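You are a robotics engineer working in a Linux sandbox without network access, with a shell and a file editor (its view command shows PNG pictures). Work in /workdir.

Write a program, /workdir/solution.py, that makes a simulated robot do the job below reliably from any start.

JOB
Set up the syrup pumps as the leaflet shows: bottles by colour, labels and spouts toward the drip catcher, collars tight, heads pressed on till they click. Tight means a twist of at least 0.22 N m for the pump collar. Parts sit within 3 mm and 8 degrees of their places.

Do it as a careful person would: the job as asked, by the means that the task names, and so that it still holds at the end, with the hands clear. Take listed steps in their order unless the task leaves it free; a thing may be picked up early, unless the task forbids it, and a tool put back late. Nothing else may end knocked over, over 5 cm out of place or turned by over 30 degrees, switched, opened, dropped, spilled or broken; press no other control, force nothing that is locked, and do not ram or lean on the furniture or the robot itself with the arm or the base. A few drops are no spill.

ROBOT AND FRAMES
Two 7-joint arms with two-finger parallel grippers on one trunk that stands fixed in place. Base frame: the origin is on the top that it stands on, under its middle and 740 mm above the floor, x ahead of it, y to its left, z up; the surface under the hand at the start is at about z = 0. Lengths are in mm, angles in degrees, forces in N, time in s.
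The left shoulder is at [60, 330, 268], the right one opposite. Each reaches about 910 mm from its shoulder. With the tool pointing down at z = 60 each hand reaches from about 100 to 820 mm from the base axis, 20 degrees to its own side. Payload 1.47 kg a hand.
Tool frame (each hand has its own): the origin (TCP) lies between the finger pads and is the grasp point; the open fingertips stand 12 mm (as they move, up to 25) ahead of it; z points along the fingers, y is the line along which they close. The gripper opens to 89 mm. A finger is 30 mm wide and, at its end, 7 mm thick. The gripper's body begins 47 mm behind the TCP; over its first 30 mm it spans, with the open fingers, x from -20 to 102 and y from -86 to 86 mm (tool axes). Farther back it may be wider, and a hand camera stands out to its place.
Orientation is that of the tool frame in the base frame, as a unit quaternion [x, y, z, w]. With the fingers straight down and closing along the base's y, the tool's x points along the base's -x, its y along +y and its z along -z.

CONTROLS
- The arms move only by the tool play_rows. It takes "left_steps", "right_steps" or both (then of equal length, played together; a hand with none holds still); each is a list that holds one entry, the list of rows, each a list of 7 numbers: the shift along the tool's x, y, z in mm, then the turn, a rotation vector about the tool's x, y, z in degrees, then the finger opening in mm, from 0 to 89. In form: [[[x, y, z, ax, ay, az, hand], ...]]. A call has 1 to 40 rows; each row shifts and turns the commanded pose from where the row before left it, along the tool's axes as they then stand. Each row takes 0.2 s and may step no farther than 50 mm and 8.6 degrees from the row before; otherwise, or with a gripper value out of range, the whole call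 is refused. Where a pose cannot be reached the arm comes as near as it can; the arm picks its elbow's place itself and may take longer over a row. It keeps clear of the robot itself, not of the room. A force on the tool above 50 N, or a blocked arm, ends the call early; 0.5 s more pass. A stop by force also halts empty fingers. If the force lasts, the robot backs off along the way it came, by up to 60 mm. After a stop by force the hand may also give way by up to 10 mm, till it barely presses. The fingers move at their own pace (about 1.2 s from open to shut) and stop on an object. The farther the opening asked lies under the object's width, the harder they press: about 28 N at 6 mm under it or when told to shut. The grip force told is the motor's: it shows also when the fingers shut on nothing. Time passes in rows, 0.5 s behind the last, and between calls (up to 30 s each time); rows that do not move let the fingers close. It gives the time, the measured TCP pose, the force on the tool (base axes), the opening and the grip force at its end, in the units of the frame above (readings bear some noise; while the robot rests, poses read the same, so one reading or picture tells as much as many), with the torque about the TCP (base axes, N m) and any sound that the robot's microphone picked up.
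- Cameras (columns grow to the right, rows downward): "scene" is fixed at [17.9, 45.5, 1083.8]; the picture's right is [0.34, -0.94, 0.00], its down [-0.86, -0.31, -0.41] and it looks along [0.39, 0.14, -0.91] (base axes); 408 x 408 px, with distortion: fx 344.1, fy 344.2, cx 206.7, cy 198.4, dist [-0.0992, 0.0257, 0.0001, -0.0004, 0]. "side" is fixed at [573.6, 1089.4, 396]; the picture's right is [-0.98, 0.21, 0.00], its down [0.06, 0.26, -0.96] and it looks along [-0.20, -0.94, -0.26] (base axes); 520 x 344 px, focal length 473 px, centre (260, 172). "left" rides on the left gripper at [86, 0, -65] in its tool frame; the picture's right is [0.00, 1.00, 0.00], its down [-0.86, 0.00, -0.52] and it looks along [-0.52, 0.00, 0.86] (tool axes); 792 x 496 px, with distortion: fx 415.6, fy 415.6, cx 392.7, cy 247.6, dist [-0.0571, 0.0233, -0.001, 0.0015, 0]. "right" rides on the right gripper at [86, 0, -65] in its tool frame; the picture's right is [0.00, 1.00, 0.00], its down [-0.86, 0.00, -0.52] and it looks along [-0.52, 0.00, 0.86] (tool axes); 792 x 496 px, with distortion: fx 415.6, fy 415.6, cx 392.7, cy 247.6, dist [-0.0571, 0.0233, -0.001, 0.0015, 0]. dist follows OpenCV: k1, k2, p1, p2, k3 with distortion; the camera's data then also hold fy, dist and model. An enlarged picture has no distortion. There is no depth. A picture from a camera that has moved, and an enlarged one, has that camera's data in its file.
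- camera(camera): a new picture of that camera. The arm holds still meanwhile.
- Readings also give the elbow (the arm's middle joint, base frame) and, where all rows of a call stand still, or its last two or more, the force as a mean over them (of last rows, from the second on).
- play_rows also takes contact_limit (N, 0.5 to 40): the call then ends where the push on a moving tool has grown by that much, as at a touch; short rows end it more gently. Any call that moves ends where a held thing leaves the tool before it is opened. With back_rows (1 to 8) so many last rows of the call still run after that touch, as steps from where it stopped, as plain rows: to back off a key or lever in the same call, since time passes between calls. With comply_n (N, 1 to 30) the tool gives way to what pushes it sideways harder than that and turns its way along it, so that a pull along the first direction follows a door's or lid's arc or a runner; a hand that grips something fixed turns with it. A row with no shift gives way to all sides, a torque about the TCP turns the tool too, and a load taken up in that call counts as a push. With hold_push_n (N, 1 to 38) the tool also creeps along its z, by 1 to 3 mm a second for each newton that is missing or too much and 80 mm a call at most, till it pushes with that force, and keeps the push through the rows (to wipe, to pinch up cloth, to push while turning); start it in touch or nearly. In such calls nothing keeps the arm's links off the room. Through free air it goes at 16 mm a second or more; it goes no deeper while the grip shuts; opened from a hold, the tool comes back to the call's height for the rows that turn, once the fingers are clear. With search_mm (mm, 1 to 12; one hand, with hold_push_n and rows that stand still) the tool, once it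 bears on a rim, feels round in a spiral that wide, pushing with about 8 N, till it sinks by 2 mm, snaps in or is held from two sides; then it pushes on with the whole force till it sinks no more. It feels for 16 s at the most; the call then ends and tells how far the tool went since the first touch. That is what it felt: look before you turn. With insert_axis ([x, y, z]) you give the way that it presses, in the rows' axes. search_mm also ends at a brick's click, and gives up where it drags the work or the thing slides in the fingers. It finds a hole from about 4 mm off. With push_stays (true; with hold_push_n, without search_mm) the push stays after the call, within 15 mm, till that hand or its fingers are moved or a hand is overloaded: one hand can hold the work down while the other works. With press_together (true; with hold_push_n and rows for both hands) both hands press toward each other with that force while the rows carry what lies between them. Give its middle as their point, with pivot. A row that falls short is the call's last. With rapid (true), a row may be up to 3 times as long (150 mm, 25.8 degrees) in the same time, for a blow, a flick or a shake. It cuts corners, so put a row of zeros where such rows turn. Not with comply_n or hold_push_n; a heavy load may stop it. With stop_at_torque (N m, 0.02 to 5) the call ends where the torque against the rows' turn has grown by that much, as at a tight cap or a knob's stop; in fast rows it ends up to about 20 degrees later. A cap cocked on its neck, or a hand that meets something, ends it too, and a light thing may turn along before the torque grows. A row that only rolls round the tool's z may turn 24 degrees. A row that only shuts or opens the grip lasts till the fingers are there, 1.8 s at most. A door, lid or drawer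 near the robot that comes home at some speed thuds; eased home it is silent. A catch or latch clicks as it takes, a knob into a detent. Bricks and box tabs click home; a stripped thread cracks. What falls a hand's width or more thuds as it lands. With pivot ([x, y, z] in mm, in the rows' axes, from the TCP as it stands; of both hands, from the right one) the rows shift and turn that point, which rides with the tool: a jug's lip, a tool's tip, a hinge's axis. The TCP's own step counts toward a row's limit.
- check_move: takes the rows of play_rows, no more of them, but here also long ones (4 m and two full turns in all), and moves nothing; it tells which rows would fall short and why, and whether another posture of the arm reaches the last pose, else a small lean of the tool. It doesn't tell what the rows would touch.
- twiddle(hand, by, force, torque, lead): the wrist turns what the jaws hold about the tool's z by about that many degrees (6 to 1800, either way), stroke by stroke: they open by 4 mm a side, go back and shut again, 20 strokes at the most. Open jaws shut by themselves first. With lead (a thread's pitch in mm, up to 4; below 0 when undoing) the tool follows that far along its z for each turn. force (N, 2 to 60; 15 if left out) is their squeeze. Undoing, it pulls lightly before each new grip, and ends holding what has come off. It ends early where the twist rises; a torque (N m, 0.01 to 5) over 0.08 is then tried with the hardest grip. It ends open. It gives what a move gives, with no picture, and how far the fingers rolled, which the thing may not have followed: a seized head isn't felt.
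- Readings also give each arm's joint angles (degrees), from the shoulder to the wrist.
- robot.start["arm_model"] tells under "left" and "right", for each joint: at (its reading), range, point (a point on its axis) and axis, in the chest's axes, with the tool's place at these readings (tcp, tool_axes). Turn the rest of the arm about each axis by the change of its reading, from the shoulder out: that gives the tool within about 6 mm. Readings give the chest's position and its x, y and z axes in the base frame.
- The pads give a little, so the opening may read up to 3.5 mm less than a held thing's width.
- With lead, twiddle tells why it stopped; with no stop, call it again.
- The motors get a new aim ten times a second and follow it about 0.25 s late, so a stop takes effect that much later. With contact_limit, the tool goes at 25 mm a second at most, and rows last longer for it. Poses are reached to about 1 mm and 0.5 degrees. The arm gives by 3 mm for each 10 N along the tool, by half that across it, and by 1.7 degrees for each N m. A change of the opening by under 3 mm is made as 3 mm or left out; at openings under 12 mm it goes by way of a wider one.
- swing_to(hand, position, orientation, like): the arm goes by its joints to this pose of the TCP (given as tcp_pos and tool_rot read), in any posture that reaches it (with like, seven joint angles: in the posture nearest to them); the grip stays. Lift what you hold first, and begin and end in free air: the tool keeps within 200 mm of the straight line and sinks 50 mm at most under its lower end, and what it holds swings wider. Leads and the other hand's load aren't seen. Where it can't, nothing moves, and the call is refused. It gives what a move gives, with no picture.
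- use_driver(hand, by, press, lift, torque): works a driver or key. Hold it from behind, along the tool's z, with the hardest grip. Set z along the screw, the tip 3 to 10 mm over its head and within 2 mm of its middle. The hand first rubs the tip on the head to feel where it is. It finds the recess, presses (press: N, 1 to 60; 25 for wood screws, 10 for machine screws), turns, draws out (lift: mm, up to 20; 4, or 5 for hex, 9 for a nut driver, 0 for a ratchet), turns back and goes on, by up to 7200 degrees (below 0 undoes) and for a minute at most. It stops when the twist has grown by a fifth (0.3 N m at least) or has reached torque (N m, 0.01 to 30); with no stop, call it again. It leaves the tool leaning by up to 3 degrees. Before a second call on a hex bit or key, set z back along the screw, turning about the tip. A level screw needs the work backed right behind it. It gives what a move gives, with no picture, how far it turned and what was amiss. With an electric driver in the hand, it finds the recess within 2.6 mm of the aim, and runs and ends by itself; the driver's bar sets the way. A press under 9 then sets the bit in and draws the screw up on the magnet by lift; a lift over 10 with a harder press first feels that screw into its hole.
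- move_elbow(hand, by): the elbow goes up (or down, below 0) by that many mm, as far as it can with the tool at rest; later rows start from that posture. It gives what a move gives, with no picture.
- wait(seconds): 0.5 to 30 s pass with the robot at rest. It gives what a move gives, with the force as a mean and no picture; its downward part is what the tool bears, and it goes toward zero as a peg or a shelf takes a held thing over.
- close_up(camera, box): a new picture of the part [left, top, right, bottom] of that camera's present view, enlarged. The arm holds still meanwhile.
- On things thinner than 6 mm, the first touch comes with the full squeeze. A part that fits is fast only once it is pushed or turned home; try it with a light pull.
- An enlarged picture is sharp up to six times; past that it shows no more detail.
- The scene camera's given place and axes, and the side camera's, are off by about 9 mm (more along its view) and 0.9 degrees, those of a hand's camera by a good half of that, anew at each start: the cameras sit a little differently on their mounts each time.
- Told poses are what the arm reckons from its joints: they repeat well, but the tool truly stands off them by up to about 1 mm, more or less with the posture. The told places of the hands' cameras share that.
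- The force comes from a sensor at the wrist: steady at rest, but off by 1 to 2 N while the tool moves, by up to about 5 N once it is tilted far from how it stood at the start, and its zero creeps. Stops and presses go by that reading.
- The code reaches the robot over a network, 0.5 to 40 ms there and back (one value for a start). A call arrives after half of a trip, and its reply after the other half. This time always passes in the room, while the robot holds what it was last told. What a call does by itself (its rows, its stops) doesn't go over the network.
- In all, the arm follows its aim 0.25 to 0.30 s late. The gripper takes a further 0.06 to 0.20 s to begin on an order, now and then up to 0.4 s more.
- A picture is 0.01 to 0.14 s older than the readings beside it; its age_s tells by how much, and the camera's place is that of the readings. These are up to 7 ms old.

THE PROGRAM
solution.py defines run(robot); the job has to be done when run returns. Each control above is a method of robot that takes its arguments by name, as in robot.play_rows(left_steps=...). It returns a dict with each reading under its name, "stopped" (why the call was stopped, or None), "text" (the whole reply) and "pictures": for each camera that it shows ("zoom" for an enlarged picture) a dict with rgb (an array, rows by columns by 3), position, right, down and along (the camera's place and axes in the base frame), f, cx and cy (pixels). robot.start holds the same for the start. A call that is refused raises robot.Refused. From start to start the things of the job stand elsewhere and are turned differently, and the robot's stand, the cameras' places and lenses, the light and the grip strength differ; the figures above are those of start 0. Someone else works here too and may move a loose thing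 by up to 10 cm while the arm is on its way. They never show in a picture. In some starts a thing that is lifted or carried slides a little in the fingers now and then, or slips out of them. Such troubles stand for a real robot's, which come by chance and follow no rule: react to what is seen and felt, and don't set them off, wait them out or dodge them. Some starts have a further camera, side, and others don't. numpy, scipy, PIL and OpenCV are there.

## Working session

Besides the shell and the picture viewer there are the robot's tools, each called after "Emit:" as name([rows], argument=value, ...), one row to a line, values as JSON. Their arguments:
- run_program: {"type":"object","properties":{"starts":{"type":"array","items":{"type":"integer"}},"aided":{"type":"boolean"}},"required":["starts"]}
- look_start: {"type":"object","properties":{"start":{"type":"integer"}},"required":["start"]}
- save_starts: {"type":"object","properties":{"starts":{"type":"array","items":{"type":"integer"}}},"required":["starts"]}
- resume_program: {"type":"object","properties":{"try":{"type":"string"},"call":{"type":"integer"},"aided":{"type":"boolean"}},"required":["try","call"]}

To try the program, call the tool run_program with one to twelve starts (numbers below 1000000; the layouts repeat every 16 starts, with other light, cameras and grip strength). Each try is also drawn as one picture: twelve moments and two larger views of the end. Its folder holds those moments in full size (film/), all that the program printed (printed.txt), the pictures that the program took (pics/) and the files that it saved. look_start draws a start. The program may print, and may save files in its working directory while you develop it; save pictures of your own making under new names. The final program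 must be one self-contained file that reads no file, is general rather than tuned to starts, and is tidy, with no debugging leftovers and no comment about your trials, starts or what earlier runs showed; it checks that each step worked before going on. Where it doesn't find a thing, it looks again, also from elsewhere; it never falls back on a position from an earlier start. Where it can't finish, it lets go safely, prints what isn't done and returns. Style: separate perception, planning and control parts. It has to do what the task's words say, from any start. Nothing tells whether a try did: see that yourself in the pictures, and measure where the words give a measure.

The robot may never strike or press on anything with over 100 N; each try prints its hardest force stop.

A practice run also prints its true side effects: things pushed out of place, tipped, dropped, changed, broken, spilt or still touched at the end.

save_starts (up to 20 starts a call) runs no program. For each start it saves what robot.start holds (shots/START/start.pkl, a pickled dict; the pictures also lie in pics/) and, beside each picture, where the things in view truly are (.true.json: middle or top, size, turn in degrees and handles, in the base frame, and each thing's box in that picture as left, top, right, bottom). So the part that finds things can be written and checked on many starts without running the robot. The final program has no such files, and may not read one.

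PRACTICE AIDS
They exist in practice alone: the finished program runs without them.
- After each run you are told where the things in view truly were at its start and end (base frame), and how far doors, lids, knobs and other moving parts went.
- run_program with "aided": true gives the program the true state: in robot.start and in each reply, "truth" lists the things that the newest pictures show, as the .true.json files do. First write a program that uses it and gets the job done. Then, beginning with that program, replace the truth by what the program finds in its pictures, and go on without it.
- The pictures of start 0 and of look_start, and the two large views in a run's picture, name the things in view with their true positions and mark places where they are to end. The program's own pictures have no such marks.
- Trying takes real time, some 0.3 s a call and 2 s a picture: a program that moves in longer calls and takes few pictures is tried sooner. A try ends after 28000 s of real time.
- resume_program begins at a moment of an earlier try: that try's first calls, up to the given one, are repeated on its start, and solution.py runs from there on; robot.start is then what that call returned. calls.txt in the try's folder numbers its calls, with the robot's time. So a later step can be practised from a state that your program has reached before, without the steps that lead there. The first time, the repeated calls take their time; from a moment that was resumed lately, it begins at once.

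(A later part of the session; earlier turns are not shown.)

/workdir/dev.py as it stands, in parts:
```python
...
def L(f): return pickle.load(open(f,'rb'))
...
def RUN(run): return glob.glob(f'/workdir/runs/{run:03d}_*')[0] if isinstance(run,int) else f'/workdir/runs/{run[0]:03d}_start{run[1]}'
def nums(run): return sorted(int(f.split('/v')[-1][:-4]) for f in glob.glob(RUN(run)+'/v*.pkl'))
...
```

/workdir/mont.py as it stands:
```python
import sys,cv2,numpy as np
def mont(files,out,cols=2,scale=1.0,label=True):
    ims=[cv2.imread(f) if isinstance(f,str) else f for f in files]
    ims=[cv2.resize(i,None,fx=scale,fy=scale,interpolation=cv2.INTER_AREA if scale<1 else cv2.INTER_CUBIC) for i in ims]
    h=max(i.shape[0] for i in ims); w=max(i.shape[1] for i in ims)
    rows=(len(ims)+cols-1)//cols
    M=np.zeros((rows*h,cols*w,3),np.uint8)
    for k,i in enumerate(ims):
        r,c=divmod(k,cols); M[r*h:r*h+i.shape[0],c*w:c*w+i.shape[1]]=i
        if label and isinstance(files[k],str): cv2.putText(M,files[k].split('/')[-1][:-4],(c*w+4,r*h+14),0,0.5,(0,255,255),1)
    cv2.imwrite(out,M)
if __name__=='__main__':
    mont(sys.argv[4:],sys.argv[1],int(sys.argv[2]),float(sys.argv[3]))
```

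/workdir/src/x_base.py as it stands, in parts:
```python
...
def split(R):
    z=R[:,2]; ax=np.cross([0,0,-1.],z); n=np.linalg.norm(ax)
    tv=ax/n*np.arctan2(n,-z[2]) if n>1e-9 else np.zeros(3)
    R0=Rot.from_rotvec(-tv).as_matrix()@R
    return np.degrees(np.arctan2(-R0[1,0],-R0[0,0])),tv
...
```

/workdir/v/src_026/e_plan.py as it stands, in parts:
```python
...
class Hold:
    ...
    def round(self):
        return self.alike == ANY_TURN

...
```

Emit:
run_program(starts=[22,29,20,21,24,30,0,1,3,7,9,11], aided=true)

```text
start 22: the program ran to its end; ended at 1473 s after 766 calls; force stops 0; side effects: none; picture: runs/030_start22/film.png
truly, at the start (base frame, mm): syrup caddy middle [382.0, 278.0, 17.0], turned -49.0 degrees; drip catcher middle [346.0, -102.0, 9.0], turned -123.0 degrees; syrup bottle middle [612.0, 557.0, 64.0], turned 169.0 degrees; pump body middle [748.0, 387.0, 99.0], turned -124.0 degrees; pump spring middle [185.0, 134.0, 12.0], turned 60.0 degrees; syrup bottle middle [818.0, 474.0, 64.0], turned 177.0 degrees; pump body middle [711.0, 334.0, 99.0], turned -124.0 degrees; pump spring middle [502.0, 28.0, 12.0], turned 88.0 degrees; syrup bottle middle [494.0, 361.0, 64.0], turned 69.0 degrees; pump body middle [675.0, 280.0, 99.0], turned -124.0 degrees; pump spring middle [189.0, 224.0, 12.0], turned 79.0 degrees; pump collar middle [303.0, 47.0, 10.0], turned -128.0 degrees; pump collar middle [101.0, 72.0, 10.0], turned 35.0 degrees; pump collar middle [158.0, 34.0, 10.0], turned 152.0 degrees; pump head middle [279.0, -28.0, 14.0], turned -130.0 degrees; pump head middle [201.0, -56.0, 14.0], turned 116.0 degrees
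truly, at the end (base frame, mm): syrup caddy middle [382.0, 278.0, 17.0], turned -49.0 degrees; drip catcher middle [353.0, 252.0, 17.0], turned -49.0 degrees; syrup bottle middle [351.0, 363.0, 74.0], turned -48.0 degrees; pump body middle [464.0, 235.0, 109.0], turned -140.0 degrees; pump spring middle [185.0, 134.0, 12.0], turned 60.0 degrees; syrup bottle middle [408.0, 299.0, 74.0], turned -49.0 degrees; pump body middle [352.0, 363.0, 109.0], turned -64.0 degrees; pump spring middle [502.0, 28.0, 12.0], turned 88.0 degrees; syrup bottle middle [463.0, 234.0, 74.0], turned -49.0 degrees; pump body middle [408.0, 299.0, 109.0], turned -125.0 degrees; pump spring middle [189.0, 224.0, 12.0], turned 79.0 degrees; pump collar middle [332.0, 67.0, 10.0], turned -123.0 degrees; pump collar middle [101.0, 72.0, 10.0], turned 35.0 degrees; pump collar middle [408.0, 300.0, 151.0], turned -115.0 degrees; pump head middle [279.0, -28.0, 14.0], turned -130.0 degrees; pump head middle [201.0, -56.0, 14.0], turned 116.0 degrees
Setback: the left arm was stopped (stopped in row 4 (left hand): the held thing left the tool).
Setback: the left arm was stopped (stopped in row 4 (left hand): the held thing left the tool).
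Setback: the collar does not go in.
Setback: the collar does not go in.
Setback: the collar does not go in.
Setback: the collar does not go in.

start 29: the program ran to its end; ended at 1102 s after 489 calls; force stops 0; side effects: none; picture: runs/030_start29/film.png
truly, at the start (base frame, mm): syrup caddy middle [471.0, 135.0, 17.0], turned 41.0 degrees; drip catcher middle [345.0, -163.0, 9.0], turned -103.0 degrees; syrup bottle middle [643.0, 487.0, 64.0], turned 46.0 degrees; pump body middle [726.0, 341.0, 99.0], turned -136.0 degrees; pump spring middle [185.0, -124.0, 12.0], turned -36.0 degrees; syrup bottle middle [827.0, 395.0, 64.0], turned 137.0 degrees; pump body middle [679.0, 296.0, 99.0], turned -136.0 degrees; pump spring middle [166.0, 220.0, 12.0], turned -89.0 degrees; syrup bottle middle [443.0, 535.0, 64.0], turned 19.0 degrees; pump body middle [632.0, 250.0, 99.0], turned -136.0 degrees; pump spring middle [128.0, 26.0, 12.0], turned -130.0 degrees; pump collar middle [168.0, 58.0, 10.0], turned 137.0 degrees; pump collar middle [226.0, 131.0, 10.0], turned -17.0 degrees; pump collar middle [82.0, 88.0, 10.0], turned 65.0 degrees; pump head middle [294.0, 8.0, 14.0], turned 12.0 degrees; pump head middle [257.0, -56.0, 14.0], turned -125.0 degrees
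truly, at the end (base frame, mm): syrup caddy middle [471.0, 135.0, 17.0], turned 41.0 degrees; drip catcher middle [497.0, 107.0, 17.0], turned -139.0 degrees; syrup bottle middle [386.0, 104.0, 74.0], turned 41.0 degrees; pump body middle [515.0, 216.0, 108.0], turned -152.0 degrees; pump spring middle [451.0, 160.0, 157.0], turned 22.0 degrees; syrup bottle middle [451.0, 160.0, 74.0], turned 41.0 degrees; pump body middle [387.0, 104.0, 108.0], turned -169.0 degrees; pump spring middle [516.0, 216.0, 157.0], turned -65.0 degrees; syrup bottle middle [515.0, 215.0, 74.0], turned 41.0 degrees; pump body middle [451.0, 160.0, 108.0], turned -154.0 degrees; pump spring middle [387.0, 105.0, 157.0], turned -73.0 degrees; pump collar middle [386.0, 104.0, 135.0], turned 169.0 degrees; pump collar middle [451.0, 160.0, 135.0], turned -3.0 degrees; pump collar middle [515.0, 215.0, 135.0], turned 111.0 degrees; pump head middle [464.0, 144.0, 184.0], turned 41.0 degrees; pump head middle [401.0, 89.0, 184.0], turned 44.0 degrees

start 20: the program ran to its end; ended at 1025 s after 454 calls; force stops 0; side effects: none; picture: runs/030_start20/film.png
truly, at the start (base frame, mm): syrup caddy middle [365.0, 234.0, 17.0], turned -5.0 degrees; drip catcher middle [343.0, -111.0, 9.0], turned -132.0 degrees; syrup bottle middle [551.0, 471.0, 64.0], turned 52.0 degrees; pump body middle [732.0, 355.0, 99.0], turned -122.0 degrees; pump spring middle [517.0, 80.0, 12.0], turned -77.0 degrees; syrup bottle middle [751.0, 533.0, 64.0], turned -53.0 degrees; pump body middle [698.0, 300.0, 99.0], turned -122.0 degrees; pump spring middle [237.0, -129.0, 12.0], turned 163.0 degrees; syrup bottle middle [427.0, 457.0, 64.0], turned 115.0 degrees; pump body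 middle [663.0, 245.0, 99.0], turned -122.0 degrees; pump spring middle [141.0, 184.0, 12.0], turned -125.0 degrees; pump collar middle [221.0, 94.0, 10.0], turned -103.0 degrees; pump collar middle [80.0, 136.0, 10.0], turned -22.0 degrees; pump collar middle [144.0, -62.0, 10.0], turned 42.0 degrees; pump head middle [318.0, 2.0, 14.0], turned -137.0 degrees; pump head middle [213.0, -8.0, 14.0], turned -61.0 degrees
truly, at the end (base frame, mm): syrup caddy middle [365.0, 234.0, 17.0], turned -5.0 degrees; drip catcher middle [363.0, 195.0, 17.0], turned 175.0 degrees; syrup bottle middle [284.0, 273.0, 74.0], turned -5.0 degrees; pump body middle [453.0, 259.0, 108.0], turned -141.0 degrees; pump spring middle [284.0, 272.0, 157.0], turned -71.0 degrees; syrup bottle middle [368.0, 266.0, 74.0], turned -4.0 degrees; pump body middle [284.0, 272.0, 108.0], turned -140.0 degrees; pump spring middle [368.0, 266.0, 157.0], turned -140.0 degrees; syrup bottle middle [453.0, 259.0, 74.0], turned -4.0 degrees; pump body middle [368.0, 266.0, 108.0], turned -125.0 degrees; pump spring middle [453.0, 259.0, 157.0], turned -71.0 degrees; pump collar middle [368.0, 266.0, 135.0], turned -72.0 degrees; pump collar middle [453.0, 259.0, 135.0], turned 38.0 degrees; pump collar middle [284.0, 273.0, 135.0], turned 84.0 degrees; pump head middle [282.0, 252.0, 184.0], turned -5.0 degrees; pump head middle [367.0, 246.0, 184.0], turned -3.0 degrees

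start 21: the program crashed; ended at 1374 s after 573 calls; force stops 0; side effects: none; picture: runs/030_start21/film.png
truly, at the start (base frame, mm): syrup caddy middle [394.0, 207.0, 17.0], turned -138.0 degrees; drip catcher middle [295.0, -147.0, 9.0], turned 41.0 degrees; syrup bottle middle [593.0, 452.0, 64.0], turned 49.0 degrees; pump body middle [716.0, 374.0, 99.0], turned -127.0 degrees; pump spring middle [266.0, 321.0, 12.0], turned -26.0 degrees; syrup bottle middle [559.0, 532.0, 64.0], turned 62.0 degrees; pump body middle [677.0, 322.0, 99.0], turned -127.0 degrees; pump spring middle [521.0, 133.0, 12.0], turned -51.0 degrees; syrup bottle middle [446.0, 448.0, 64.0], turned -93.0 degrees; pump body middle [639.0, 270.0, 99.0], turned -127.0 degrees; pump spring middle [257.0, 59.0, 12.0], turned 178.0 degrees; pump collar middle [155.0, 251.0, 10.0], turned 133.0 degrees; pump collar middle [182.0, 139.0, 10.0], turned -21.0 degrees; pump collar middle [22.0, 101.0, 10.0], turned -103.0 degrees; pump head middle [387.0, -5.0, 14.0], turned 80.0 degrees; pump head middle [240.0, -37.0, 14.0], turned -174.0 degrees
truly, at the end (base frame, mm): syrup caddy middle [394.0, 207.0, 17.0], turned -138.0 degrees; drip catcher middle [368.0, 235.0, 17.0], turned 42.0 degrees; syrup bottle middle [479.0, 239.0, 74.0], turned -137.0 degrees; pump body middle [352.0, 126.0, 108.0], turned -160.0 degrees; pump spring middle [239.0, 231.0, 11.0], turned -119.0 degrees; syrup bottle middle [415.0, 183.0, 74.0], turned -136.0 degrees; pump body middle [479.0, 239.0, 108.0], turned -140.0 degrees; pump spring middle [416.0, 182.0, 157.0], turned -54.0 degrees; syrup bottle middle [352.0, 126.0, 74.0], turned -137.0 degrees; pump body middle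 [416.0, 183.0, 108.0], turned -139.0 degrees; pump spring middle [479.0, 239.0, 157.0], turned -143.0 degrees; pump collar middle [352.0, 126.0, 135.0], turned 130.0 degrees; pump collar middle [415.0, 183.0, 135.0], turned 3.0 degrees; pump collar middle [479.0, 239.0, 135.0], turned -24.0 degrees; pump head middle [387.0, -5.0, 14.0], turned 80.0 degrees; pump head middle [240.0, -37.0, 14.0], turned -174.0 degrees
Setback: the left arm was stopped (stopped in row 7 (left hand): the held thing left the tool).
Setback: the spring is not where it was.
Setback: no spring is to be seen within reach.
Setback: the fingers did not close on the spring.
Setback: the right arm has no clear way.
Setback: the right arm has no clear way.
Setback: the right arm has no clear way.
Traceback (most recent call last):
  File "solution.py", line 2411, in run
    script(job, extra)
    ~~~~~~^^^^^^^^^^^^
  File "solution.py", line 2471, in script
    job.travel(home(job.hand.side))
    ~~~~~~~~~~^^^^^^^^^^^^^^^^^^^^^
  File "solution.py", line 1782, in travel
    raise Setback(f"the {self.hand.side} arm has no clear way")
<run_path>.Setback: the right arm has no clear way

start 24: the program ran to its end; ended at 1029 s after 443 calls; force stops 0; side effects: none; picture: runs/030_start24/film.png
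truly, at the start (base frame, mm): syrup caddy middle [359.0, 340.0, 17.0], turned -56.0 degrees; drip catcher middle [325.0, -113.0, 9.0], turned -135.0 degrees; syrup bottle middle [587.0, 447.0, 64.0], turned -34.0 degrees; pump body middle [754.0, 328.0, 99.0], turned -149.0 degrees; pump spring middle [477.0, 59.0, 12.0], turned 53.0 degrees; syrup bottle middle [715.0, 506.0, 64.0], turned 67.0 degrees; pump body middle [698.0, 295.0, 99.0], turned -149.0 degrees; pump spring middle [216.0, 130.0, 12.0], turned 8.0 degrees; syrup bottle middle [467.0, 441.0, 64.0], turned 146.0 degrees; pump body middle [642.0, 261.0, 99.0], turned -149.0 degrees; pump spring middle [306.0, 14.0, 12.0], turned -43.0 degrees; pump collar middle [256.0, 233.0, 10.0], turned 173.0 degrees; pump collar middle [163.0, 258.0, 10.0], turned 143.0 degrees; pump collar middle [80.0, 142.0, 10.0], turned -103.0 degrees; pump head middle [453.0, 118.0, 14.0], turned 117.0 degrees; pump head middle [199.0, 1.0, 14.0], turned -108.0 degrees
truly, at the end (base frame, mm): syrup caddy middle [359.0, 340.0, 17.0], turned -56.0 degrees; drip catcher middle [327.0, 318.0, 17.0], turned -56.0 degrees; syrup bottle middle [338.0, 429.0, 74.0], turned -56.0 degrees; pump body middle [435.0, 287.0, 108.0], turned -161.0 degrees; pump spring middle [434.0, 287.0, 157.0], turned 86.0 degrees; syrup bottle middle [386.0, 358.0, 74.0], turned -56.0 degrees; pump body middle [339.0, 428.0, 108.0], turned -132.0 degrees; pump spring middle [338.0, 429.0, 157.0], turned 85.0 degrees; syrup bottle middle [434.0, 287.0, 74.0], turned -56.0 degrees; pump body middle [387.0, 357.0, 108.0], turned -132.0 degrees; pump spring middle [387.0, 357.0, 157.0], turned 22.0 degrees; pump collar middle [386.0, 358.0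, 135.0], turned -165.0 degrees; pump collar middle [434.0, 287.0, 135.0], turned 163.0 degrees; pump collar middle [338.0, 429.0, 135.0], turned -8.0 degrees; pump head middle [322.0, 417.0, 184.0], turned -54.0 degrees; pump head middle [370.0, 346.0, 184.0], turned -55.0 degrees

start 30: the program ran to its end; ended at 1535 s after 707 calls; force stops 0; side effects: none; picture: runs/030_start30/film.png
truly, at the start (base frame, mm): syrup caddy middle [417.0, 182.0, 17.0], turned 149.0 degrees; drip catcher middle [306.0, -192.0, 9.0], turned -140.0 degrees; syrup bottle middle [571.0, 452.0, 64.0], turned -126.0 degrees; pump body middle [680.0, 363.0, 99.0], turned -128.0 degrees; pump spring middle [174.0, -56.0, 12.0], turned -67.0 degrees; syrup bottle middle [493.0, 543.0, 64.0], turned -123.0 degrees; pump body middle [640.0, 312.0, 99.0], turned -128.0 degrees; pump spring middle [192.0, -111.0, 12.0], turned 142.0 degrees; syrup bottle middle [418.0, 438.0, 64.0], turned 70.0 degrees; pump body middle [600.0, 260.0, 99.0], turned -128.0 degrees; pump spring middle [180.0, 204.0, 12.0], turned -128.0 degrees; pump collar middle [190.0, 84.0, 10.0], turned 33.0 degrees; pump collar middle [67.0, 168.0, 10.0], turned 58.0 degrees; pump collar middle [44.0, -117.0, 10.0], turned -152.0 degrees; pump head middle [284.0, 19.0, 14.0], turned 22.0 degrees; pump head middle [260.0, -80.0, 14.0], turned 60.0 degrees
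truly, at the end (base frame, mm): syrup caddy middle [416.0, 183.0, 17.0], turned 149.0 degrees; drip catcher middle [435.0, 216.0, 17.0], turned 149.0 degrees; syrup bottle middle [473.0, 110.0, 74.0], turned 149.0 degrees; pump body middle [328.0, 198.0, 108.0], turned -152.0 degrees; pump spring middle [401.0, 156.0, 157.0], turned -24.0 degrees; syrup bottle middle [400.0, 155.0, 74.0], turned 149.0 degrees; pump body middle [473.0, 111.0, 108.0], turned -155.0 degrees; pump spring middle [474.0, 111.0, 157.0], turned -173.0 degrees; syrup bottle middle [327.0, 198.0, 74.0], turned 150.0 degrees; pump body middle [401.0, 155.0, 108.0], turned -150.0 degrees; pump spring middle [327.0, 198.0, 157.0], turned -113.0 degrees; pump collar middle [400.0, 155.0, 135.0], turned 66.0 degrees; pump collar middle [327.0, 198.0, 135.0], turned 107.0 degrees; pump collar middle [473.0, 110.0, 135.0], turned 173.0 degrees; pump head middle [485.0, 127.0, 184.0], turned 146.0 degrees; pump head middle [411.0, 172.0, 184.0], turned 151.0 degrees
Setback: the fingers did not close on the catcher.
Setback: the left arm was stopped (stopped in row 20 (left hand): the held thing left the tool).
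Setback: the left arm was stopped (stopped in row 6 (left hand): the held thing left the tool).
Setback: the left arm was stopped (stopped in row 4 (left hand): the held thing left the tool).

start 0: the program ran to its end; ended at 705 s after 371 calls; force stops 0; side effects: none; picture: runs/030_start0/film.png
truly, at the start (base frame, mm): syrup caddy middle [282.0, 255.0, 17.0], turned -29.0 degrees; drip catcher middle [350.0, -138.0, 9.0], turned -109.0 degrees; syrup bottle middle [450.0, 520.0, 64.0], turned 22.0 degrees; pump body middle [703.0, 416.0, 99.0], turned -158.0 degrees; pump spring middle [469.0, 153.0, 12.0], turned 165.0 degrees; syrup bottle middle [547.0, 492.0, 64.0], turned -101.0 degrees; pump body middle [642.0, 392.0, 99.0], turned -158.0 degrees; pump spring middle [380.0, 71.0, 12.0], turned 176.0 degrees; syrup bottle middle [325.0, 447.0, 64.0], turned -58.0 degrees; pump body middle [582.0, 368.0, 99.0], turned -158.0 degrees; pump spring middle [202.0, 125.0, 12.0], turned 64.0 degrees; pump collar middle [119.0, 165.0, 10.0], turned 163.0 degrees; pump collar middle [157.0, 84.0, 10.0], turned 109.0 degrees; pump collar middle [171.0, -63.0, 10.0], turned 52.0 degrees; pump head middle [290.0, 27.0, 14.0], turned -122.0 degrees; pump head middle [234.0, -92.0, 14.0], turned 136.0 degrees
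truly, at the end (base frame, mm): syrup caddy middle [282.0, 255.0, 17.0], turned -29.0 degrees; drip catcher middle [350.0, -138.0, 9.0], turned -109.0 degrees; syrup bottle middle [449.0, 523.0, 64.0], turned 22.0 degrees; pump body middle [703.0, 416.0, 99.0], turned -158.0 degrees; pump spring middle [375.0, 53.0, 11.0], turned 149.0 degrees; syrup bottle middle [547.0, 492.0, 64.0], turned -101.0 degrees; pump body middle [642.0, 392.0, 99.0], turned -158.0 degrees; pump spring middle [162.0, 50.0, 11.0], turned -167.0 degrees; syrup bottle middle [456.0, 442.0, 25.0], turned 50.0 degrees; pump body middle [582.0, 368.0, 99.0], turned -158.0 degrees; pump spring middle [202.0, 125.0, 12.0], turned 64.0 degrees; pump collar middle [119.0, 165.0, 10.0], turned 163.0 degrees; pump collar middle [499.0, 200.0, 10.0], turned 170.0 degrees; pump collar middle [261.0, 515.0, 10.0], turned 158.0 degrees; pump head middle [357.0, 394.0, 14.0], turned -80.0 degrees; pump head middle [280.0, 159.0, 14.0], turned 164.0 degrees

start 1: the program crashed; ended at 115 s after 76 calls; force stops 0; side effects: none; picture: runs/030_start1/film.png
truly, at the start (base frame, mm): syrup caddy middle [424.0, 93.0, 17.0], turned -140.0 degrees; drip catcher middle [290.0, -148.0, 9.0], turned -135.0 degrees; syrup bottle middle [526.0, 479.0, 64.0], turned -120.0 degrees; pump body middle [642.0, 428.0, 99.0], turned -129.0 degrees; pump spring middle [270.0, 115.0, 12.0], turned 139.0 degrees; syrup bottle middle [611.0, 563.0, 64.0], turned 20.0 degrees; pump body middle [601.0, 377.0, 99.0], turned -129.0 degrees; pump spring middle [276.0, -40.0, 12.0], turned 57.0 degrees; syrup bottle middle [445.0, 427.0, 64.0], turned 68.0 degrees; pump body middle [560.0, 327.0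, 99.0], turned -129.0 degrees; pump spring middle [441.0, -144.0, 12.0], turned -102.0 degrees; pump collar middle [197.0, 182.0, 10.0], turned -103.0 degrees; pump collar middle [40.0, 98.0, 10.0], turned -147.0 degrees; pump collar middle [78.0, -70.0, 10.0], turned 97.0 degrees; pump head middle [204.0, 25.0, 14.0], turned -136.0 degrees; pump head middle [217.0, -97.0, 14.0], turned -160.0 degrees
truly, at the end (base frame, mm): syrup caddy middle [424.0, 93.0, 17.0], turned -140.0 degrees; drip catcher middle [290.0, -148.0, 9.0], turned -135.0 degrees; syrup bottle middle [526.0, 479.0, 64.0], turned -120.0 degrees; pump body middle [642.0, 428.0, 99.0], turned -129.0 degrees; pump spring middle [270.0, 115.0, 12.0], turned 139.0 degrees; syrup bottle middle [611.0, 563.0, 64.0], turned 20.0 degrees; pump body middle [601.0, 377.0, 99.0], turned -129.0 degrees; pump spring middle [276.0, -40.0, 12.0], turned 57.0 degrees; syrup bottle middle [445.0, 427.0, 64.0], turned 68.0 degrees; pump body middle [560.0, 327.0, 99.0], turned -129.0 degrees; pump spring middle [441.0, -144.0, 12.0], turned -102.0 degrees; pump collar middle [197.0, 182.0, 10.0], turned -103.0 degrees; pump collar middle [40.0, 98.0, 10.0], turned -147.0 degrees; pump collar middle [78.0, -70.0, 10.0], turned 97.0 degrees; pump head middle [204.0, 25.0, 14.0], turned -136.0 degrees; pump head middle [217.0, -97.0, 14.0], turned -160.0 degrees
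Traceback (most recent call last):
  File "solution.py", line 2411, in run
    script(job, extra)
    ~~~~~~^^^^^^^^^^^^
  File "solution.py", line 2458, in script
    job.make_room(); job.survey()
                     ~~~~~~~~~~^^
  File "solution.py", line 1877, in survey
    self.read_tags(views + self.calibrate(self.hand.fingers_in(views)))
                           ~~~~~~~~~~~~~~^^^^^^^^^^^^^^^^^^^^^^^^^^^^^
  File "solution.py", line 1829, in calibrate
    raise Setback("the caddy does not show clearly")
<run_path>.Setback: the caddy does not show clearly

start 3: the program ran to its end; ended at 602 s after 343 calls; force stops 0; side effects: none; picture: runs/030_start3/film.png
truly, at the start (base frame, mm): syrup caddy middle [444.0, 181.0, 17.0], turned -156.0 degrees; drip catcher middle [325.0, -113.0, 9.0], turned -135.0 degrees; syrup bottle middle [410.0, 453.0, 64.0], turned -5.0 degrees; pump body middle [719.0, 392.0, 99.0], turned -137.0 degrees; pump spring middle [186.0, 228.0, 12.0], turned 21.0 degrees; syrup bottle middle [715.0, 598.0, 64.0], turned -125.0 degrees; pump body middle [671.0, 348.0, 99.0], turned -137.0 degrees; pump spring middle [302.0, 250.0, 12.0], turned 72.0 degrees; syrup bottle middle [509.0, 386.0, 64.0], turned -48.0 degrees; pump body middle [623.0, 304.0, 99.0], turned -137.0 degrees; pump spring middle [35.0, 163.0, 12.0], turned -126.0 degrees; pump collar middle [195.0, 127.0, 10.0], turned 101.0 degrees; pump collar middle [100.0, 133.0, 10.0], turned -39.0 degrees; pump collar middle [116.0, 55.0, 10.0], turned -85.0 degrees; pump head middle [282.0, 43.0, 14.0], turned -151.0 degrees; pump head middle [204.0, -38.0, 14.0], turned -170.0 degrees
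truly, at the end (base frame, mm): syrup caddy middle [365.0, 136.0, 17.0], turned -157.0 degrees; drip catcher middle [325.0, -113.0, 9.0], turned -135.0 degrees; syrup bottle middle [317.0, 335.0, 64.0], turned -8.0 degrees; pump body middle [719.0, 392.0, 99.0], turned -137.0 degrees; pump spring middle [264.0, -7.0, 12.0], turned 8.0 degrees; syrup bottle middle [715.0, 598.0, 64.0], turned -125.0 degrees; pump body middle [671.0, 348.0, 99.0], turned -137.0 degrees; pump spring middle [302.0, 250.0, 12.0], turned 72.0 degrees; syrup bottle middle [509.0, 386.0, 64.0], turned -48.0 degrees; pump body middle [242.0, 417.0, 11.0], turned -90.0 degrees; pump spring middle [420.0, 434.0, 12.0], turned 23.0 degrees; pump collar middle [195.0, 127.0, 10.0], turned 101.0 degrees; pump collar middle [100.0, 133.0, 10.0], turned -39.0 degrees; pump collar middle [116.0, 55.0, 10.0], turned -85.0 degrees; pump head middle [402.0, 16.0, 14.0], turned -98.0 degrees; pump head middle [233.0, 106.0, 19.0], turned -128.0 degrees

start 7: the program ran to its end; ended at 771 s after 388 calls; force stops 0; side effects: none; picture: runs/030_start7/film.png
truly, at the start (base frame, mm): syrup caddy middle [380.0, 199.0, 17.0], turned -119.0 degrees; drip catcher middle [359.0, -91.0, 9.0], turned -127.0 degrees; syrup bottle middle [572.0, 399.0, 64.0], turned 52.0 degrees; pump body middle [751.0, 353.0, 99.0], turned -139.0 degrees; pump spring middle [551.0, 297.0, 12.0], turned -28.0 degrees; syrup bottle middle [504.0, 529.0, 64.0], turned 109.0 degrees; pump body middle [702.0, 310.0, 99.0], turned -139.0 degrees; pump spring middle [596.0, 212.0, 12.0], turned -100.0 degrees; syrup bottle middle [458.0, 430.0, 64.0], turned 51.0 degrees; pump body middle [653.0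, 268.0, 99.0], turned -139.0 degrees; pump spring middle [158.0, 258.0, 12.0], turned 157.0 degrees; pump collar middle [108.0, 149.0, 10.0], turned -60.0 degrees; pump collar middle [151.0, -2.0, 10.0], turned 2.0 degrees; pump collar middle [167.0, -170.0, 10.0], turned -176.0 degrees; pump head middle [311.0, 2.0, 14.0], turned -140.0 degrees; pump head middle [219.0, 70.0, 14.0], turned -162.0 degrees
truly, at the end (base frame, mm): syrup caddy middle [380.0, 199.0, 17.0], turned -119.0 degrees; drip catcher middle [359.0, -91.0, 9.0], turned -127.0 degrees; syrup bottle middle [565.0, 414.0, 64.0], turned 42.0 degrees; pump body middle [751.0, 353.0, 99.0], turned -139.0 degrees; pump spring middle [379.0, 523.0, 11.0], turned 24.0 degrees; syrup bottle middle [497.0, 124.0, 64.0], turned 58.0 degrees; pump body middle [702.0, 310.0, 99.0], turned -139.0 degrees; pump spring middle [596.0, 212.0, 12.0], turned -100.0 degrees; syrup bottle middle [462.0, 422.0, 64.0], turned 51.0 degrees; pump body middle [285.0, 370.0, 11.0], turned 171.0 degrees; pump spring middle [570.0, 328.0, 11.0], turned 107.0 degrees; pump collar middle [108.0, 149.0, 10.0], turned -60.0 degrees; pump collar middle [239.0, 64.0, 10.0], turned 128.0 degrees; pump collar middle [111.0, 64.0, 10.0], turned 178.0 degrees; pump head middle [311.0, 2.0, 14.0], turned -140.0 degrees; pump head middle [268.0, 55.0, 10.0], turned 125.0 degrees

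start 9: the program ran to its end; ended at 640 s after 351 calls; force stops 0; side effects: none; picture: runs/030_start9/film.png
truly, at the start (base frame, mm): syrup caddy middle [287.0, 170.0, 17.0], turned -56.0 degrees; drip catcher middle [384.0, -267.0, 9.0], turned 168.0 degrees; syrup bottle middle [507.0, 401.0, 64.0], turned -10.0 degrees; pump body middle [708.0, 338.0, 99.0], turned -163.0 degrees; pump spring middle [434.0, 198.0, 12.0], turned -123.0 degrees; syrup bottle middle [465.0, 580.0, 64.0], turned 84.0 degrees; pump body middle [645.0, 320.0, 99.0], turned -163.0 degrees; pump spring middle [111.0, -73.0, 12.0], turned 123.0 degrees; syrup bottle middle [378.0, 411.0, 64.0], turned 130.0 degrees; pump body middle [583.0, 301.0, 99.0], turned -163.0 degrees; pump spring middle [68.0, 42.0, 12.0], turned -94.0 degrees; pump collar middle [219.0, 48.0, 10.0], turned -30.0 degrees; pump collar middle [88.0, 159.0, 10.0], turned -118.0 degrees; pump collar middle [116.0, -176.0, 10.0], turned 125.0 degrees; pump head middle [404.0, -11.0, 14.0], turned -164.0 degrees; pump head middle [271.0, -87.0, 14.0], turned 8.0 degrees
truly, at the end (base frame, mm): syrup caddy middle [287.0, 170.0, 17.0], turned -56.0 degrees; drip catcher middle [384.0, -267.0, 9.0], turned 168.0 degrees; syrup bottle middle [507.0, 401.0, 64.0], turned -10.0 degrees; pump body middle [707.0, 338.0, 99.0], turned -163.0 degrees; pump spring middle [445.0, 174.0, 12.0], turned -129.0 degrees; syrup bottle middle [465.0, 580.0, 64.0], turned 84.0 degrees; pump body middle [645.0, 320.0, 99.0], turned -163.0 degrees; pump spring middle [111.0, -73.0, 12.0], turned 123.0 degrees; syrup bottle middle [411.0, 208.0, 25.0], turned -95.0 degrees; pump body middle [287.0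, 522.0, 11.0], turned 167.0 degrees; pump spring middle [68.0, 42.0, 12.0], turned -94.0 degrees; pump collar middle [383.0, 0.0, 10.0], turned -16.0 degrees; pump collar middle [186.0, 0.0, 19.0], turned -113.0 degrees; pump collar middle [116.0, -176.0, 10.0], turned 125.0 degrees; pump head middle [305.0, 9.0, 16.0], turned -143.0 degrees; pump head middle [132.0, 99.0, 14.0], turned -124.0 degrees

start 11: the program ran to its end; ended at 686 s after 363 calls; force stops 0; side effects: none; picture: runs/030_start11/film.png
truly, at the start (base frame, mm): syrup caddy middle [360.0, 251.0, 17.0], turned 14.0 degrees; drip catcher middle [331.0, -199.0, 9.0], turned 85.0 degrees; syrup bottle middle [669.0, 533.0, 64.0], turned 52.0 degrees; pump body middle [751.0, 418.0, 99.0], turned -139.0 degrees; pump spring middle [524.0, 138.0, 12.0], turned 163.0 degrees; syrup bottle middle [719.0, 590.0, 64.0], turned -38.0 degrees; pump body middle [702.0, 375.0, 99.0], turned -139.0 degrees; pump spring middle [407.0, 3.0, 12.0], turned -149.0 degrees; syrup bottle middle [422.0, 466.0, 64.0], turned 24.0 degrees; pump body middle [653.0, 332.0, 99.0], turned -139.0 degrees; pump spring middle [445.0, 54.0, 12.0], turned -19.0 degrees; pump collar middle [168.0, 148.0, 10.0], turned -15.0 degrees; pump collar middle [207.0, 29.0, 10.0], turned -44.0 degrees; pump collar middle [101.0, 64.0, 10.0], turned -76.0 degrees; pump head middle [308.0, 8.0, 14.0], turned -141.0 degrees; pump head middle [252.0, -92.0, 14.0], turned 140.0 degrees
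truly, at the end (base frame, mm): syrup caddy middle [360.0, 251.0, 17.0], turned 14.0 degrees; drip catcher middle [331.0, -199.0, 9.0], turned 85.0 degrees; syrup bottle middle [669.0, 533.0, 64.0], turned 52.0 degrees; pump body middle [751.0, 418.0, 99.0], turned -139.0 degrees; pump spring middle [524.0, 138.0, 12.0], turned 163.0 degrees; syrup bottle middle [719.0, 590.0, 64.0], turned -38.0 degrees; pump body middle [702.0, 375.0, 99.0], turned -139.0 degrees; pump spring middle [181.0, 103.0, 11.0], turned -153.0 degrees; syrup bottle middle [572.0, 415.0, 64.0], turned 25.0 degrees; pump body middle [315.0, 458.0, 11.0], turned -72.0 degrees; pump spring middle [530.0, 82.0, 12.0], turned -18.0 degrees; pump collar middle [600.0, 188.0, 10.0], turned 30.0 degrees; pump collar middle [393.0, 424.0, 10.0], turned 30.0 degrees; pump collar middle [101.0, 64.0, 10.0], turned -76.0 degrees; pump head middle [280.0, 8.0, 14.0], turned -171.0 degrees; pump head middle [378.0, 170.0, 16.0], turned -142.0 degrees
```

```bash
cd /workdir; cat lg.py | head -30; grep -n -E "SETBACK|step|plan |slid |stock|station" runs/030_start22/log.txt | cut -c1-260 | tail -50
```

```text
"lg.py RUN START [from [to]] [-a]: a run's log, without routes"
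import sys,glob,re
a=[x for x in sys.argv[1:] if not x.startswith('-')]; f=glob.glob(f'/workdir/runs/{int(a[0]):03d}_start{a[1]}/log.txt')[0]
lo=int(a[2]) if len(a)>2 else 0; hi=int(a[3]) if len(a)>3 else 1e9; n=0
for l in open(f):
    m=re.match(r'\s*[#v](\d+)',l); n=int(m[1]) if m else n
    if not lo<=n<=hi or 'checkpoint' in l and '-c' not in sys.argv: continue
    if ' route ' in l and '-r' not in sys.argv: continue
    if l.startswith(' #') and '-a' not in sys.argv and not re.search('stopped|heard|reach|left the',l): continue
    l=re.sub(r'\s+',' ',l).replace('np.float64','').replace('[ ','[').replace(' ]',']')
    l=re.sub(r'(?<![\d.])(-?)0\.(\d)',r'\1.\2',l); l=re.sub(r'(\d\d\d\.\d)\d',r'\1',l); l=re.sub(r'-?0\.(?=[ \]])','0',l).replace(' tilt .0','').replace(' share ',' s')
    print(l.strip()[:250])
297:  v311 sight station [[351.88 363.83  10.  ] yaw -48.53 tilt 0.0 share 0.93 n 151] [-0.29 -0.34 -0.    0.   -0.   -0.29]
307:  v316 step ((put in (body 2)))
308:  v317 plan <body [749. 387.  17.] 56> left t135 l12 [ -3.   3. 155.] 2 14.43
319:  v328 sight station [[463.57 234.89  10.  ] yaw -49.80 tilt 0.0 share 0.88 n 153] [ 0.3   0.61  0.    0.   -0.   -0.19]
329:  v333 step ((put in (collar 1)))
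330:  v334 plan <collar [303.  47.   0.] 0> left t135 l0 [ 0. -0. 27.] 1 1.62
340:  v344 SETBACK the left arm was stopped (stopped in row 4 (left hand): the held thing left the tool)
359:  v393 station [[383.83 277.96   0.  ] yaw -49.17 tilt 0.0 share 0.66 n 3676]
374:  v393 stock (<head [184. -65.   0.] 116> <head [ 127. -204.    0.] 123> <head [295. -41.   0.] -130> <collar [159.  34.  20.] -180 tilt 180 ax -94> <collar [333.  67.  20.] -180 tilt 180 ax 47> <collar [102.  72.   0.] 0> <spring [502.  29.   0.] -0> <spr
395:  v411 stock (<head [184. -65.   0.] 116> <head [ 127. -204.    0.] 123> <head [295. -41.   0.] -130> <collar [159.  34.  20.] -180 tilt 180 ax -66> <collar [333.  67.  20.] -180 tilt 180 ax -87> <collar [102.  73.   0.] -0> <spring [502.  29.   0.] -0> <s
397:  v411 step ((put in (collar 1)))
398:  v412 plan <collar [159.  34.  20.] -180 tilt 180 ax -66> left t-0 l120 [-11.  -0.  -8.] pick s60 r42 rel s30 r234 [ 260. -125.   18.] None 47.03
409:  v423 slid collar [[ 259.82 -124.26   90.52] yaw 0.12 tilt 92.8 share 0.82 n 60] [-1.5  -0.05  1.38  0.    2.95  0.  ]
415:  v427 step ((put in (collar 1)))
416:  v428 plan <collar [ 260. -125.   18.] 180 tilt 90 ax 180> left t180 l60 [-15.   0.  20.] pick s30 r83 rel s60 r28 [408. 299. 125.] 1 7.23
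432:  v439 sight station [[408.63 299.65  10.  ] yaw -49.53 tilt 0.0 share 0.92 n 59] [-0.2   0.45  0.    0.    0.   -0.34]
440:  v443 sight station [[408.73 299.5   10.  ] yaw -49.59 tilt 0.0 share 0.93 n 56] [-0.02  0.43  0.    0.    0.   -0.39]
450:  v448 step ((put in (collar 1)))
451:  v449 plan <collar [409. 300. 140.] -140> left t-30 l0 [-0.  0. 27.] 1 5.23
467:  v460 sight station [[409.1  299.72  10.  ] yaw -48.69 tilt 0.0 share 0.75 n 174] [ 0.05  0.85 -0.   -0.   -0.    0.5 ]
477:  v464 sight station [[409.19 299.54  10.  ] yaw -48.92 tilt 0.0 share 0.77 n 174] [ 0.25  0.8  -0.   -0.   -0.    0.28]
487:  v468 sight station [[409.28 299.7   10.  ] yaw -48.83 tilt 0.0 share 0.78 n 174] [ 0.19  0.97 -0.   -0.   -0.    0.37]
493:  v471 SETBACK the collar does not go in
516:  v525 station [[383.73 278.11   0.  ] yaw -49.22 tilt 0.0 share 0.66 n 3673]
530:  v525 stock (<head [184. -65.   0.] 116> <head [295. -41.   0.] -130> <head [ 127. -204.    0.] 123> <collar [333.  67.  20.] -180 tilt 180 ax 34> <collar [102.  72.   0.] 0> <collar [409. 299. 141.] -49> <spring [502.  29.   0.] -0> <spring [185. 135.   
550:  v543 stock (<head [184. -65.   0.] 116> <head [295. -41.   0.] -130> <head [ 127. -204.    0.] 123> <collar [102.  72.   0.] 0> <collar [333.  67.   0.] 0> <collar [409. 299. 141.] -49> <spring [502.  29.   0.] -0> <spring [185. 135.   0.] -0> <spring [1
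552:  v543 step ((put in (collar 1)))
553:  v544 plan <collar [409. 299. 141.] -49> left t-150 l0 [ 0.  0. 27.] 1 4.94
569:  v555 sight station [[408.97 299.45  10.  ] yaw -49.43 tilt 0.0 share 0.77 n 176] [ 0.33  0.55 -0.   -0.    0.   -0.2 ]
579:  v559 sight station [[409.75 299.61  10.  ] yaw -48.49 tilt 0.0 share 0.71 n 179] [ 0.71  1.25 -0.   -0.    0.    0.74]
589:  v563 sight station [[409.66 299.51  10.  ] yaw -48.51 tilt 0.0 share 0.72 n 176] [ 0.74  1.12 -0.   -0.   -0.    0.73]
595:  v566 SETBACK the collar does not go in
619:  v621 station [[383.81 278.13   0.  ] yaw -49.22 tilt 0.0 share 0.66 n 3681]
633:  v621 stock (<head [183. -65.   0.] 116> <head [295. -41.   0.] -130> <head [ 127. -204.    0.] 123> <collar [333.  67.  -0.] 0> <collar [102.  72.   0.] 0> <collar [410. 300. 141.] -49> <spring [502.  29.   0.] -0> <spring [185. 135.   0.] -0> <spring [1
653:  v639 stock (<head [183. -65.   0.] 116> <head [295. -41.   0.] -130> <head [ 127. -204.    0.] 123> <collar [102.  72.  20.] -180 tilt 180 ax 44> <collar [333.  67.   0.] 0> <collar [410. 299. 141.] -49> <spring [502.  29.   0.] -0> <spring [185. 135.   
655:  v639 step ((put in (collar 1)))
656:  v640 plan <collar [410. 299. 141.] -49> left t150 l0 [ 0. -0. 27.] 1 6.52
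672:  v651 sight station [[409.16 298.46  10.  ] yaw -47.76 tilt 0.0 share 0.59 n 180] [ 1.16 -0.02  0.   -0.    0.    1.48]
682:  v655 sight station [[408.83 298.74  10.  ] yaw -47.87 tilt 0.0 share 0.60 n 176] [ 0.74 -0.1   0.   -0.    0.    1.37]
692:  v659 sight station [[408.85 298.31  10.  ] yaw -48.16 tilt 0.0 share 0.57 n 177] [ 1.09 -0.36  0.   -0.    0.    1.08]
698:  v662 SETBACK the collar does not go in
721:  v716 station [[383.72 277.81   0.  ] yaw -49.22 tilt 0.0 share 0.65 n 3677]
735:  v716 stock (<head [183. -65.   0.] 116> <head [ 127. -204.    0.] 123> <head [295. -41.   0.] -130> <collar [333.  66.  20.] -180 tilt 180 ax -13> <collar [102.  72.   0.] 0> <collar [408. 299. 141.] -49> <spring [502.  29.   0.] -0> <spring [185. 135.  
755:  v734 stock (<head [183. -65.   0.] 116> <head [ 127. -204.    0.] 123> <head [295. -41.   0.] -130> <collar [333.  67.   0.] 0> <collar [102.  72.  20.] -180 tilt 180 ax -41> <collar [408. 299. 141.] -49> <spring [502.  29.   0.] -0> <spring [185. 135.  
757:  v734 step ((put in (collar 1)))
758:  v735 plan <collar [408. 299. 141.] -49> left t-60 l0 [-0.  0. 27.] 1 5.62
774:  v746 sight station [[408.48 299.51  10.  ] yaw -49.95 tilt 0.0 share 0.79 n 178] [-0.25  0.42  0.    0.   -0.   -0.71]
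784:  v750 sight station [[408.6 299.6  10. ] yaw -49.83 tilt 0.0 share 0.75 n 174] [-0.25  0.58  0.    0.   -0.   -0.59]
794:  v754 sight station [[408.56 299.6   10.  ] yaw -50.07 tilt 0.0 share 0.73 n 174] [-0.27  0.55  0.    0.    0.   -0.82]
800:  v757 SETBACK the collar does not go in
```

```bash
cd /workdir; cat > x/f0.py <<'E'
"last truth of each thing over a range of pictures"
import sys; sys.path.insert(0,'/workdir')
from dev import *
def truths(run,lo=0,hi=10000):
    T={}
    for n in nums(run):
        if lo<=n<=hi:
            for t in L(f'{RUN(run)}/v{n:03d}.pkl')['truth'] or []:
                T[(t['name'],round(t['centre'][0]/8),round(t['centre'][1]/8))]=t
    return list(T.values())
if __name__=='__main__':
    for st in (0,3,7,9,11):
        run=(30,st); log=open(RUN(run)+'/log.txt').read().splitlines()
        last=max(int(l.split()[0][1:]) for l in log if ' dropped ' in l or 'scatter SETBACK' in l)
        print(st,last,nums(run)[-1],[(t['name'][5:],t['centre'],t['yaw'],t['tilt'],t['foot_top_z']) for t in truths(run,last) if t['tilt']>3])
        print('   ',[l.strip()[:110] for l in log if 'scatter' in l])
E
python3 x/f0.py; python3 -c "
from dev import *
p=L('runs/030_start9/v%03d.pkl'%nums((30,9))[-3]); print(p['truth'][-1])"
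```

```text
0 200 371 [('spring', [375.0, 53.0, 11.0], 149.0, 90, [0.0, 22.0]), ('spring', [162.0, 50.0, 11.0], -167.0, 90, [-4.0, 26.0]), (' bottle', [456.0, 442.0, 25.0], 50.0, 90, [0.0, 50.0]), ('head', [357.0, 394.0, 14.0], -80.0, 180, [0.0, 28.0])]
    ['v85 scatter SETBACK body the body is not where it was']
3 188 343 [('body', [242.0, 417.0, 11.0], -90.0, 85, [-15.0, 37.0]), ('head', [233.0, 106.0, 19.0], -128.0, 79, [-15.0, 53.0])]
    ['v94 scatter SETBACK body the left arm was stopped (stopped in row 23 (left hand): the held thing left the tool', 'v148 scatter SETBACK collar the fingers met something beside the collar', 'v155 scatter SETBACK collar the fingers met something beside the collar']
7 220 388 [('spring', [379.0, 523.0, 11.0], 24.0, 90, [-4.0, 26.0]), ('body', [285.0, 370.0, 11.0], 171.0, 85, [-12.0, 33.0]), ('spring', [570.0, 328.0, 11.0], 107.0, 90, [-3.0, 25.0]), ('collar', [239.0, 64.0, 10.0], 128.0, 180, [0.0, 20.0]), ('head', [268.0, 55.0, 10.0], 125.0, 79, [-15.0, 36.0])]
    ['v146 scatter SETBACK head the left arm was stopped (out of reach)']
9 189 351 [(' bottle', [411.0, 208.0, 25.0], -95.0, 90, [0.0, 50.0]), ('body', [287.0, 522.0, 11.0], 167.0, 85, [-13.0, 35.0]), ('collar', [186.0, 0.0, 19.0], -113.0, 90, [-6.0, 43.0]), ('head', [305.0, 9.0, 16.0], -143.0, 79, [-5.0, 37.0]), ('head', [132.0, 99.0, 14.0], -124.0, 180, [0.0, 28.0])]
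    ['v184 scatter SETBACK spring the fingers met something beside the spring', 'v189 scatter SETBACK spring the spring is not where it was']
11 200 363 [('spring', [181.0, 103.0, 11.0], -153.0, 90, [-3.0, 24.0]), ('body', [315.0, 458.0, 11.0], -72.0, 85, [-16.0, 37.0]), ('head', [280.0, 8.0, 14.0], -171.0, 180, [0.0, 28.0]), ('head', [378.0, 170.0, 16.0], -142.0, 79, [-5.0, 38.0])]
    ['v183 scatter SETBACK spring the spring is not where it was']
{'name': 'pump head', 'centre': [132.0, 99.0, 14.0], 'size': [32.0, 72.0, 28.0], 'yaw': -124.0, 'tilt': 180, 'foot_top_z': [0.0, 28.0]}
```

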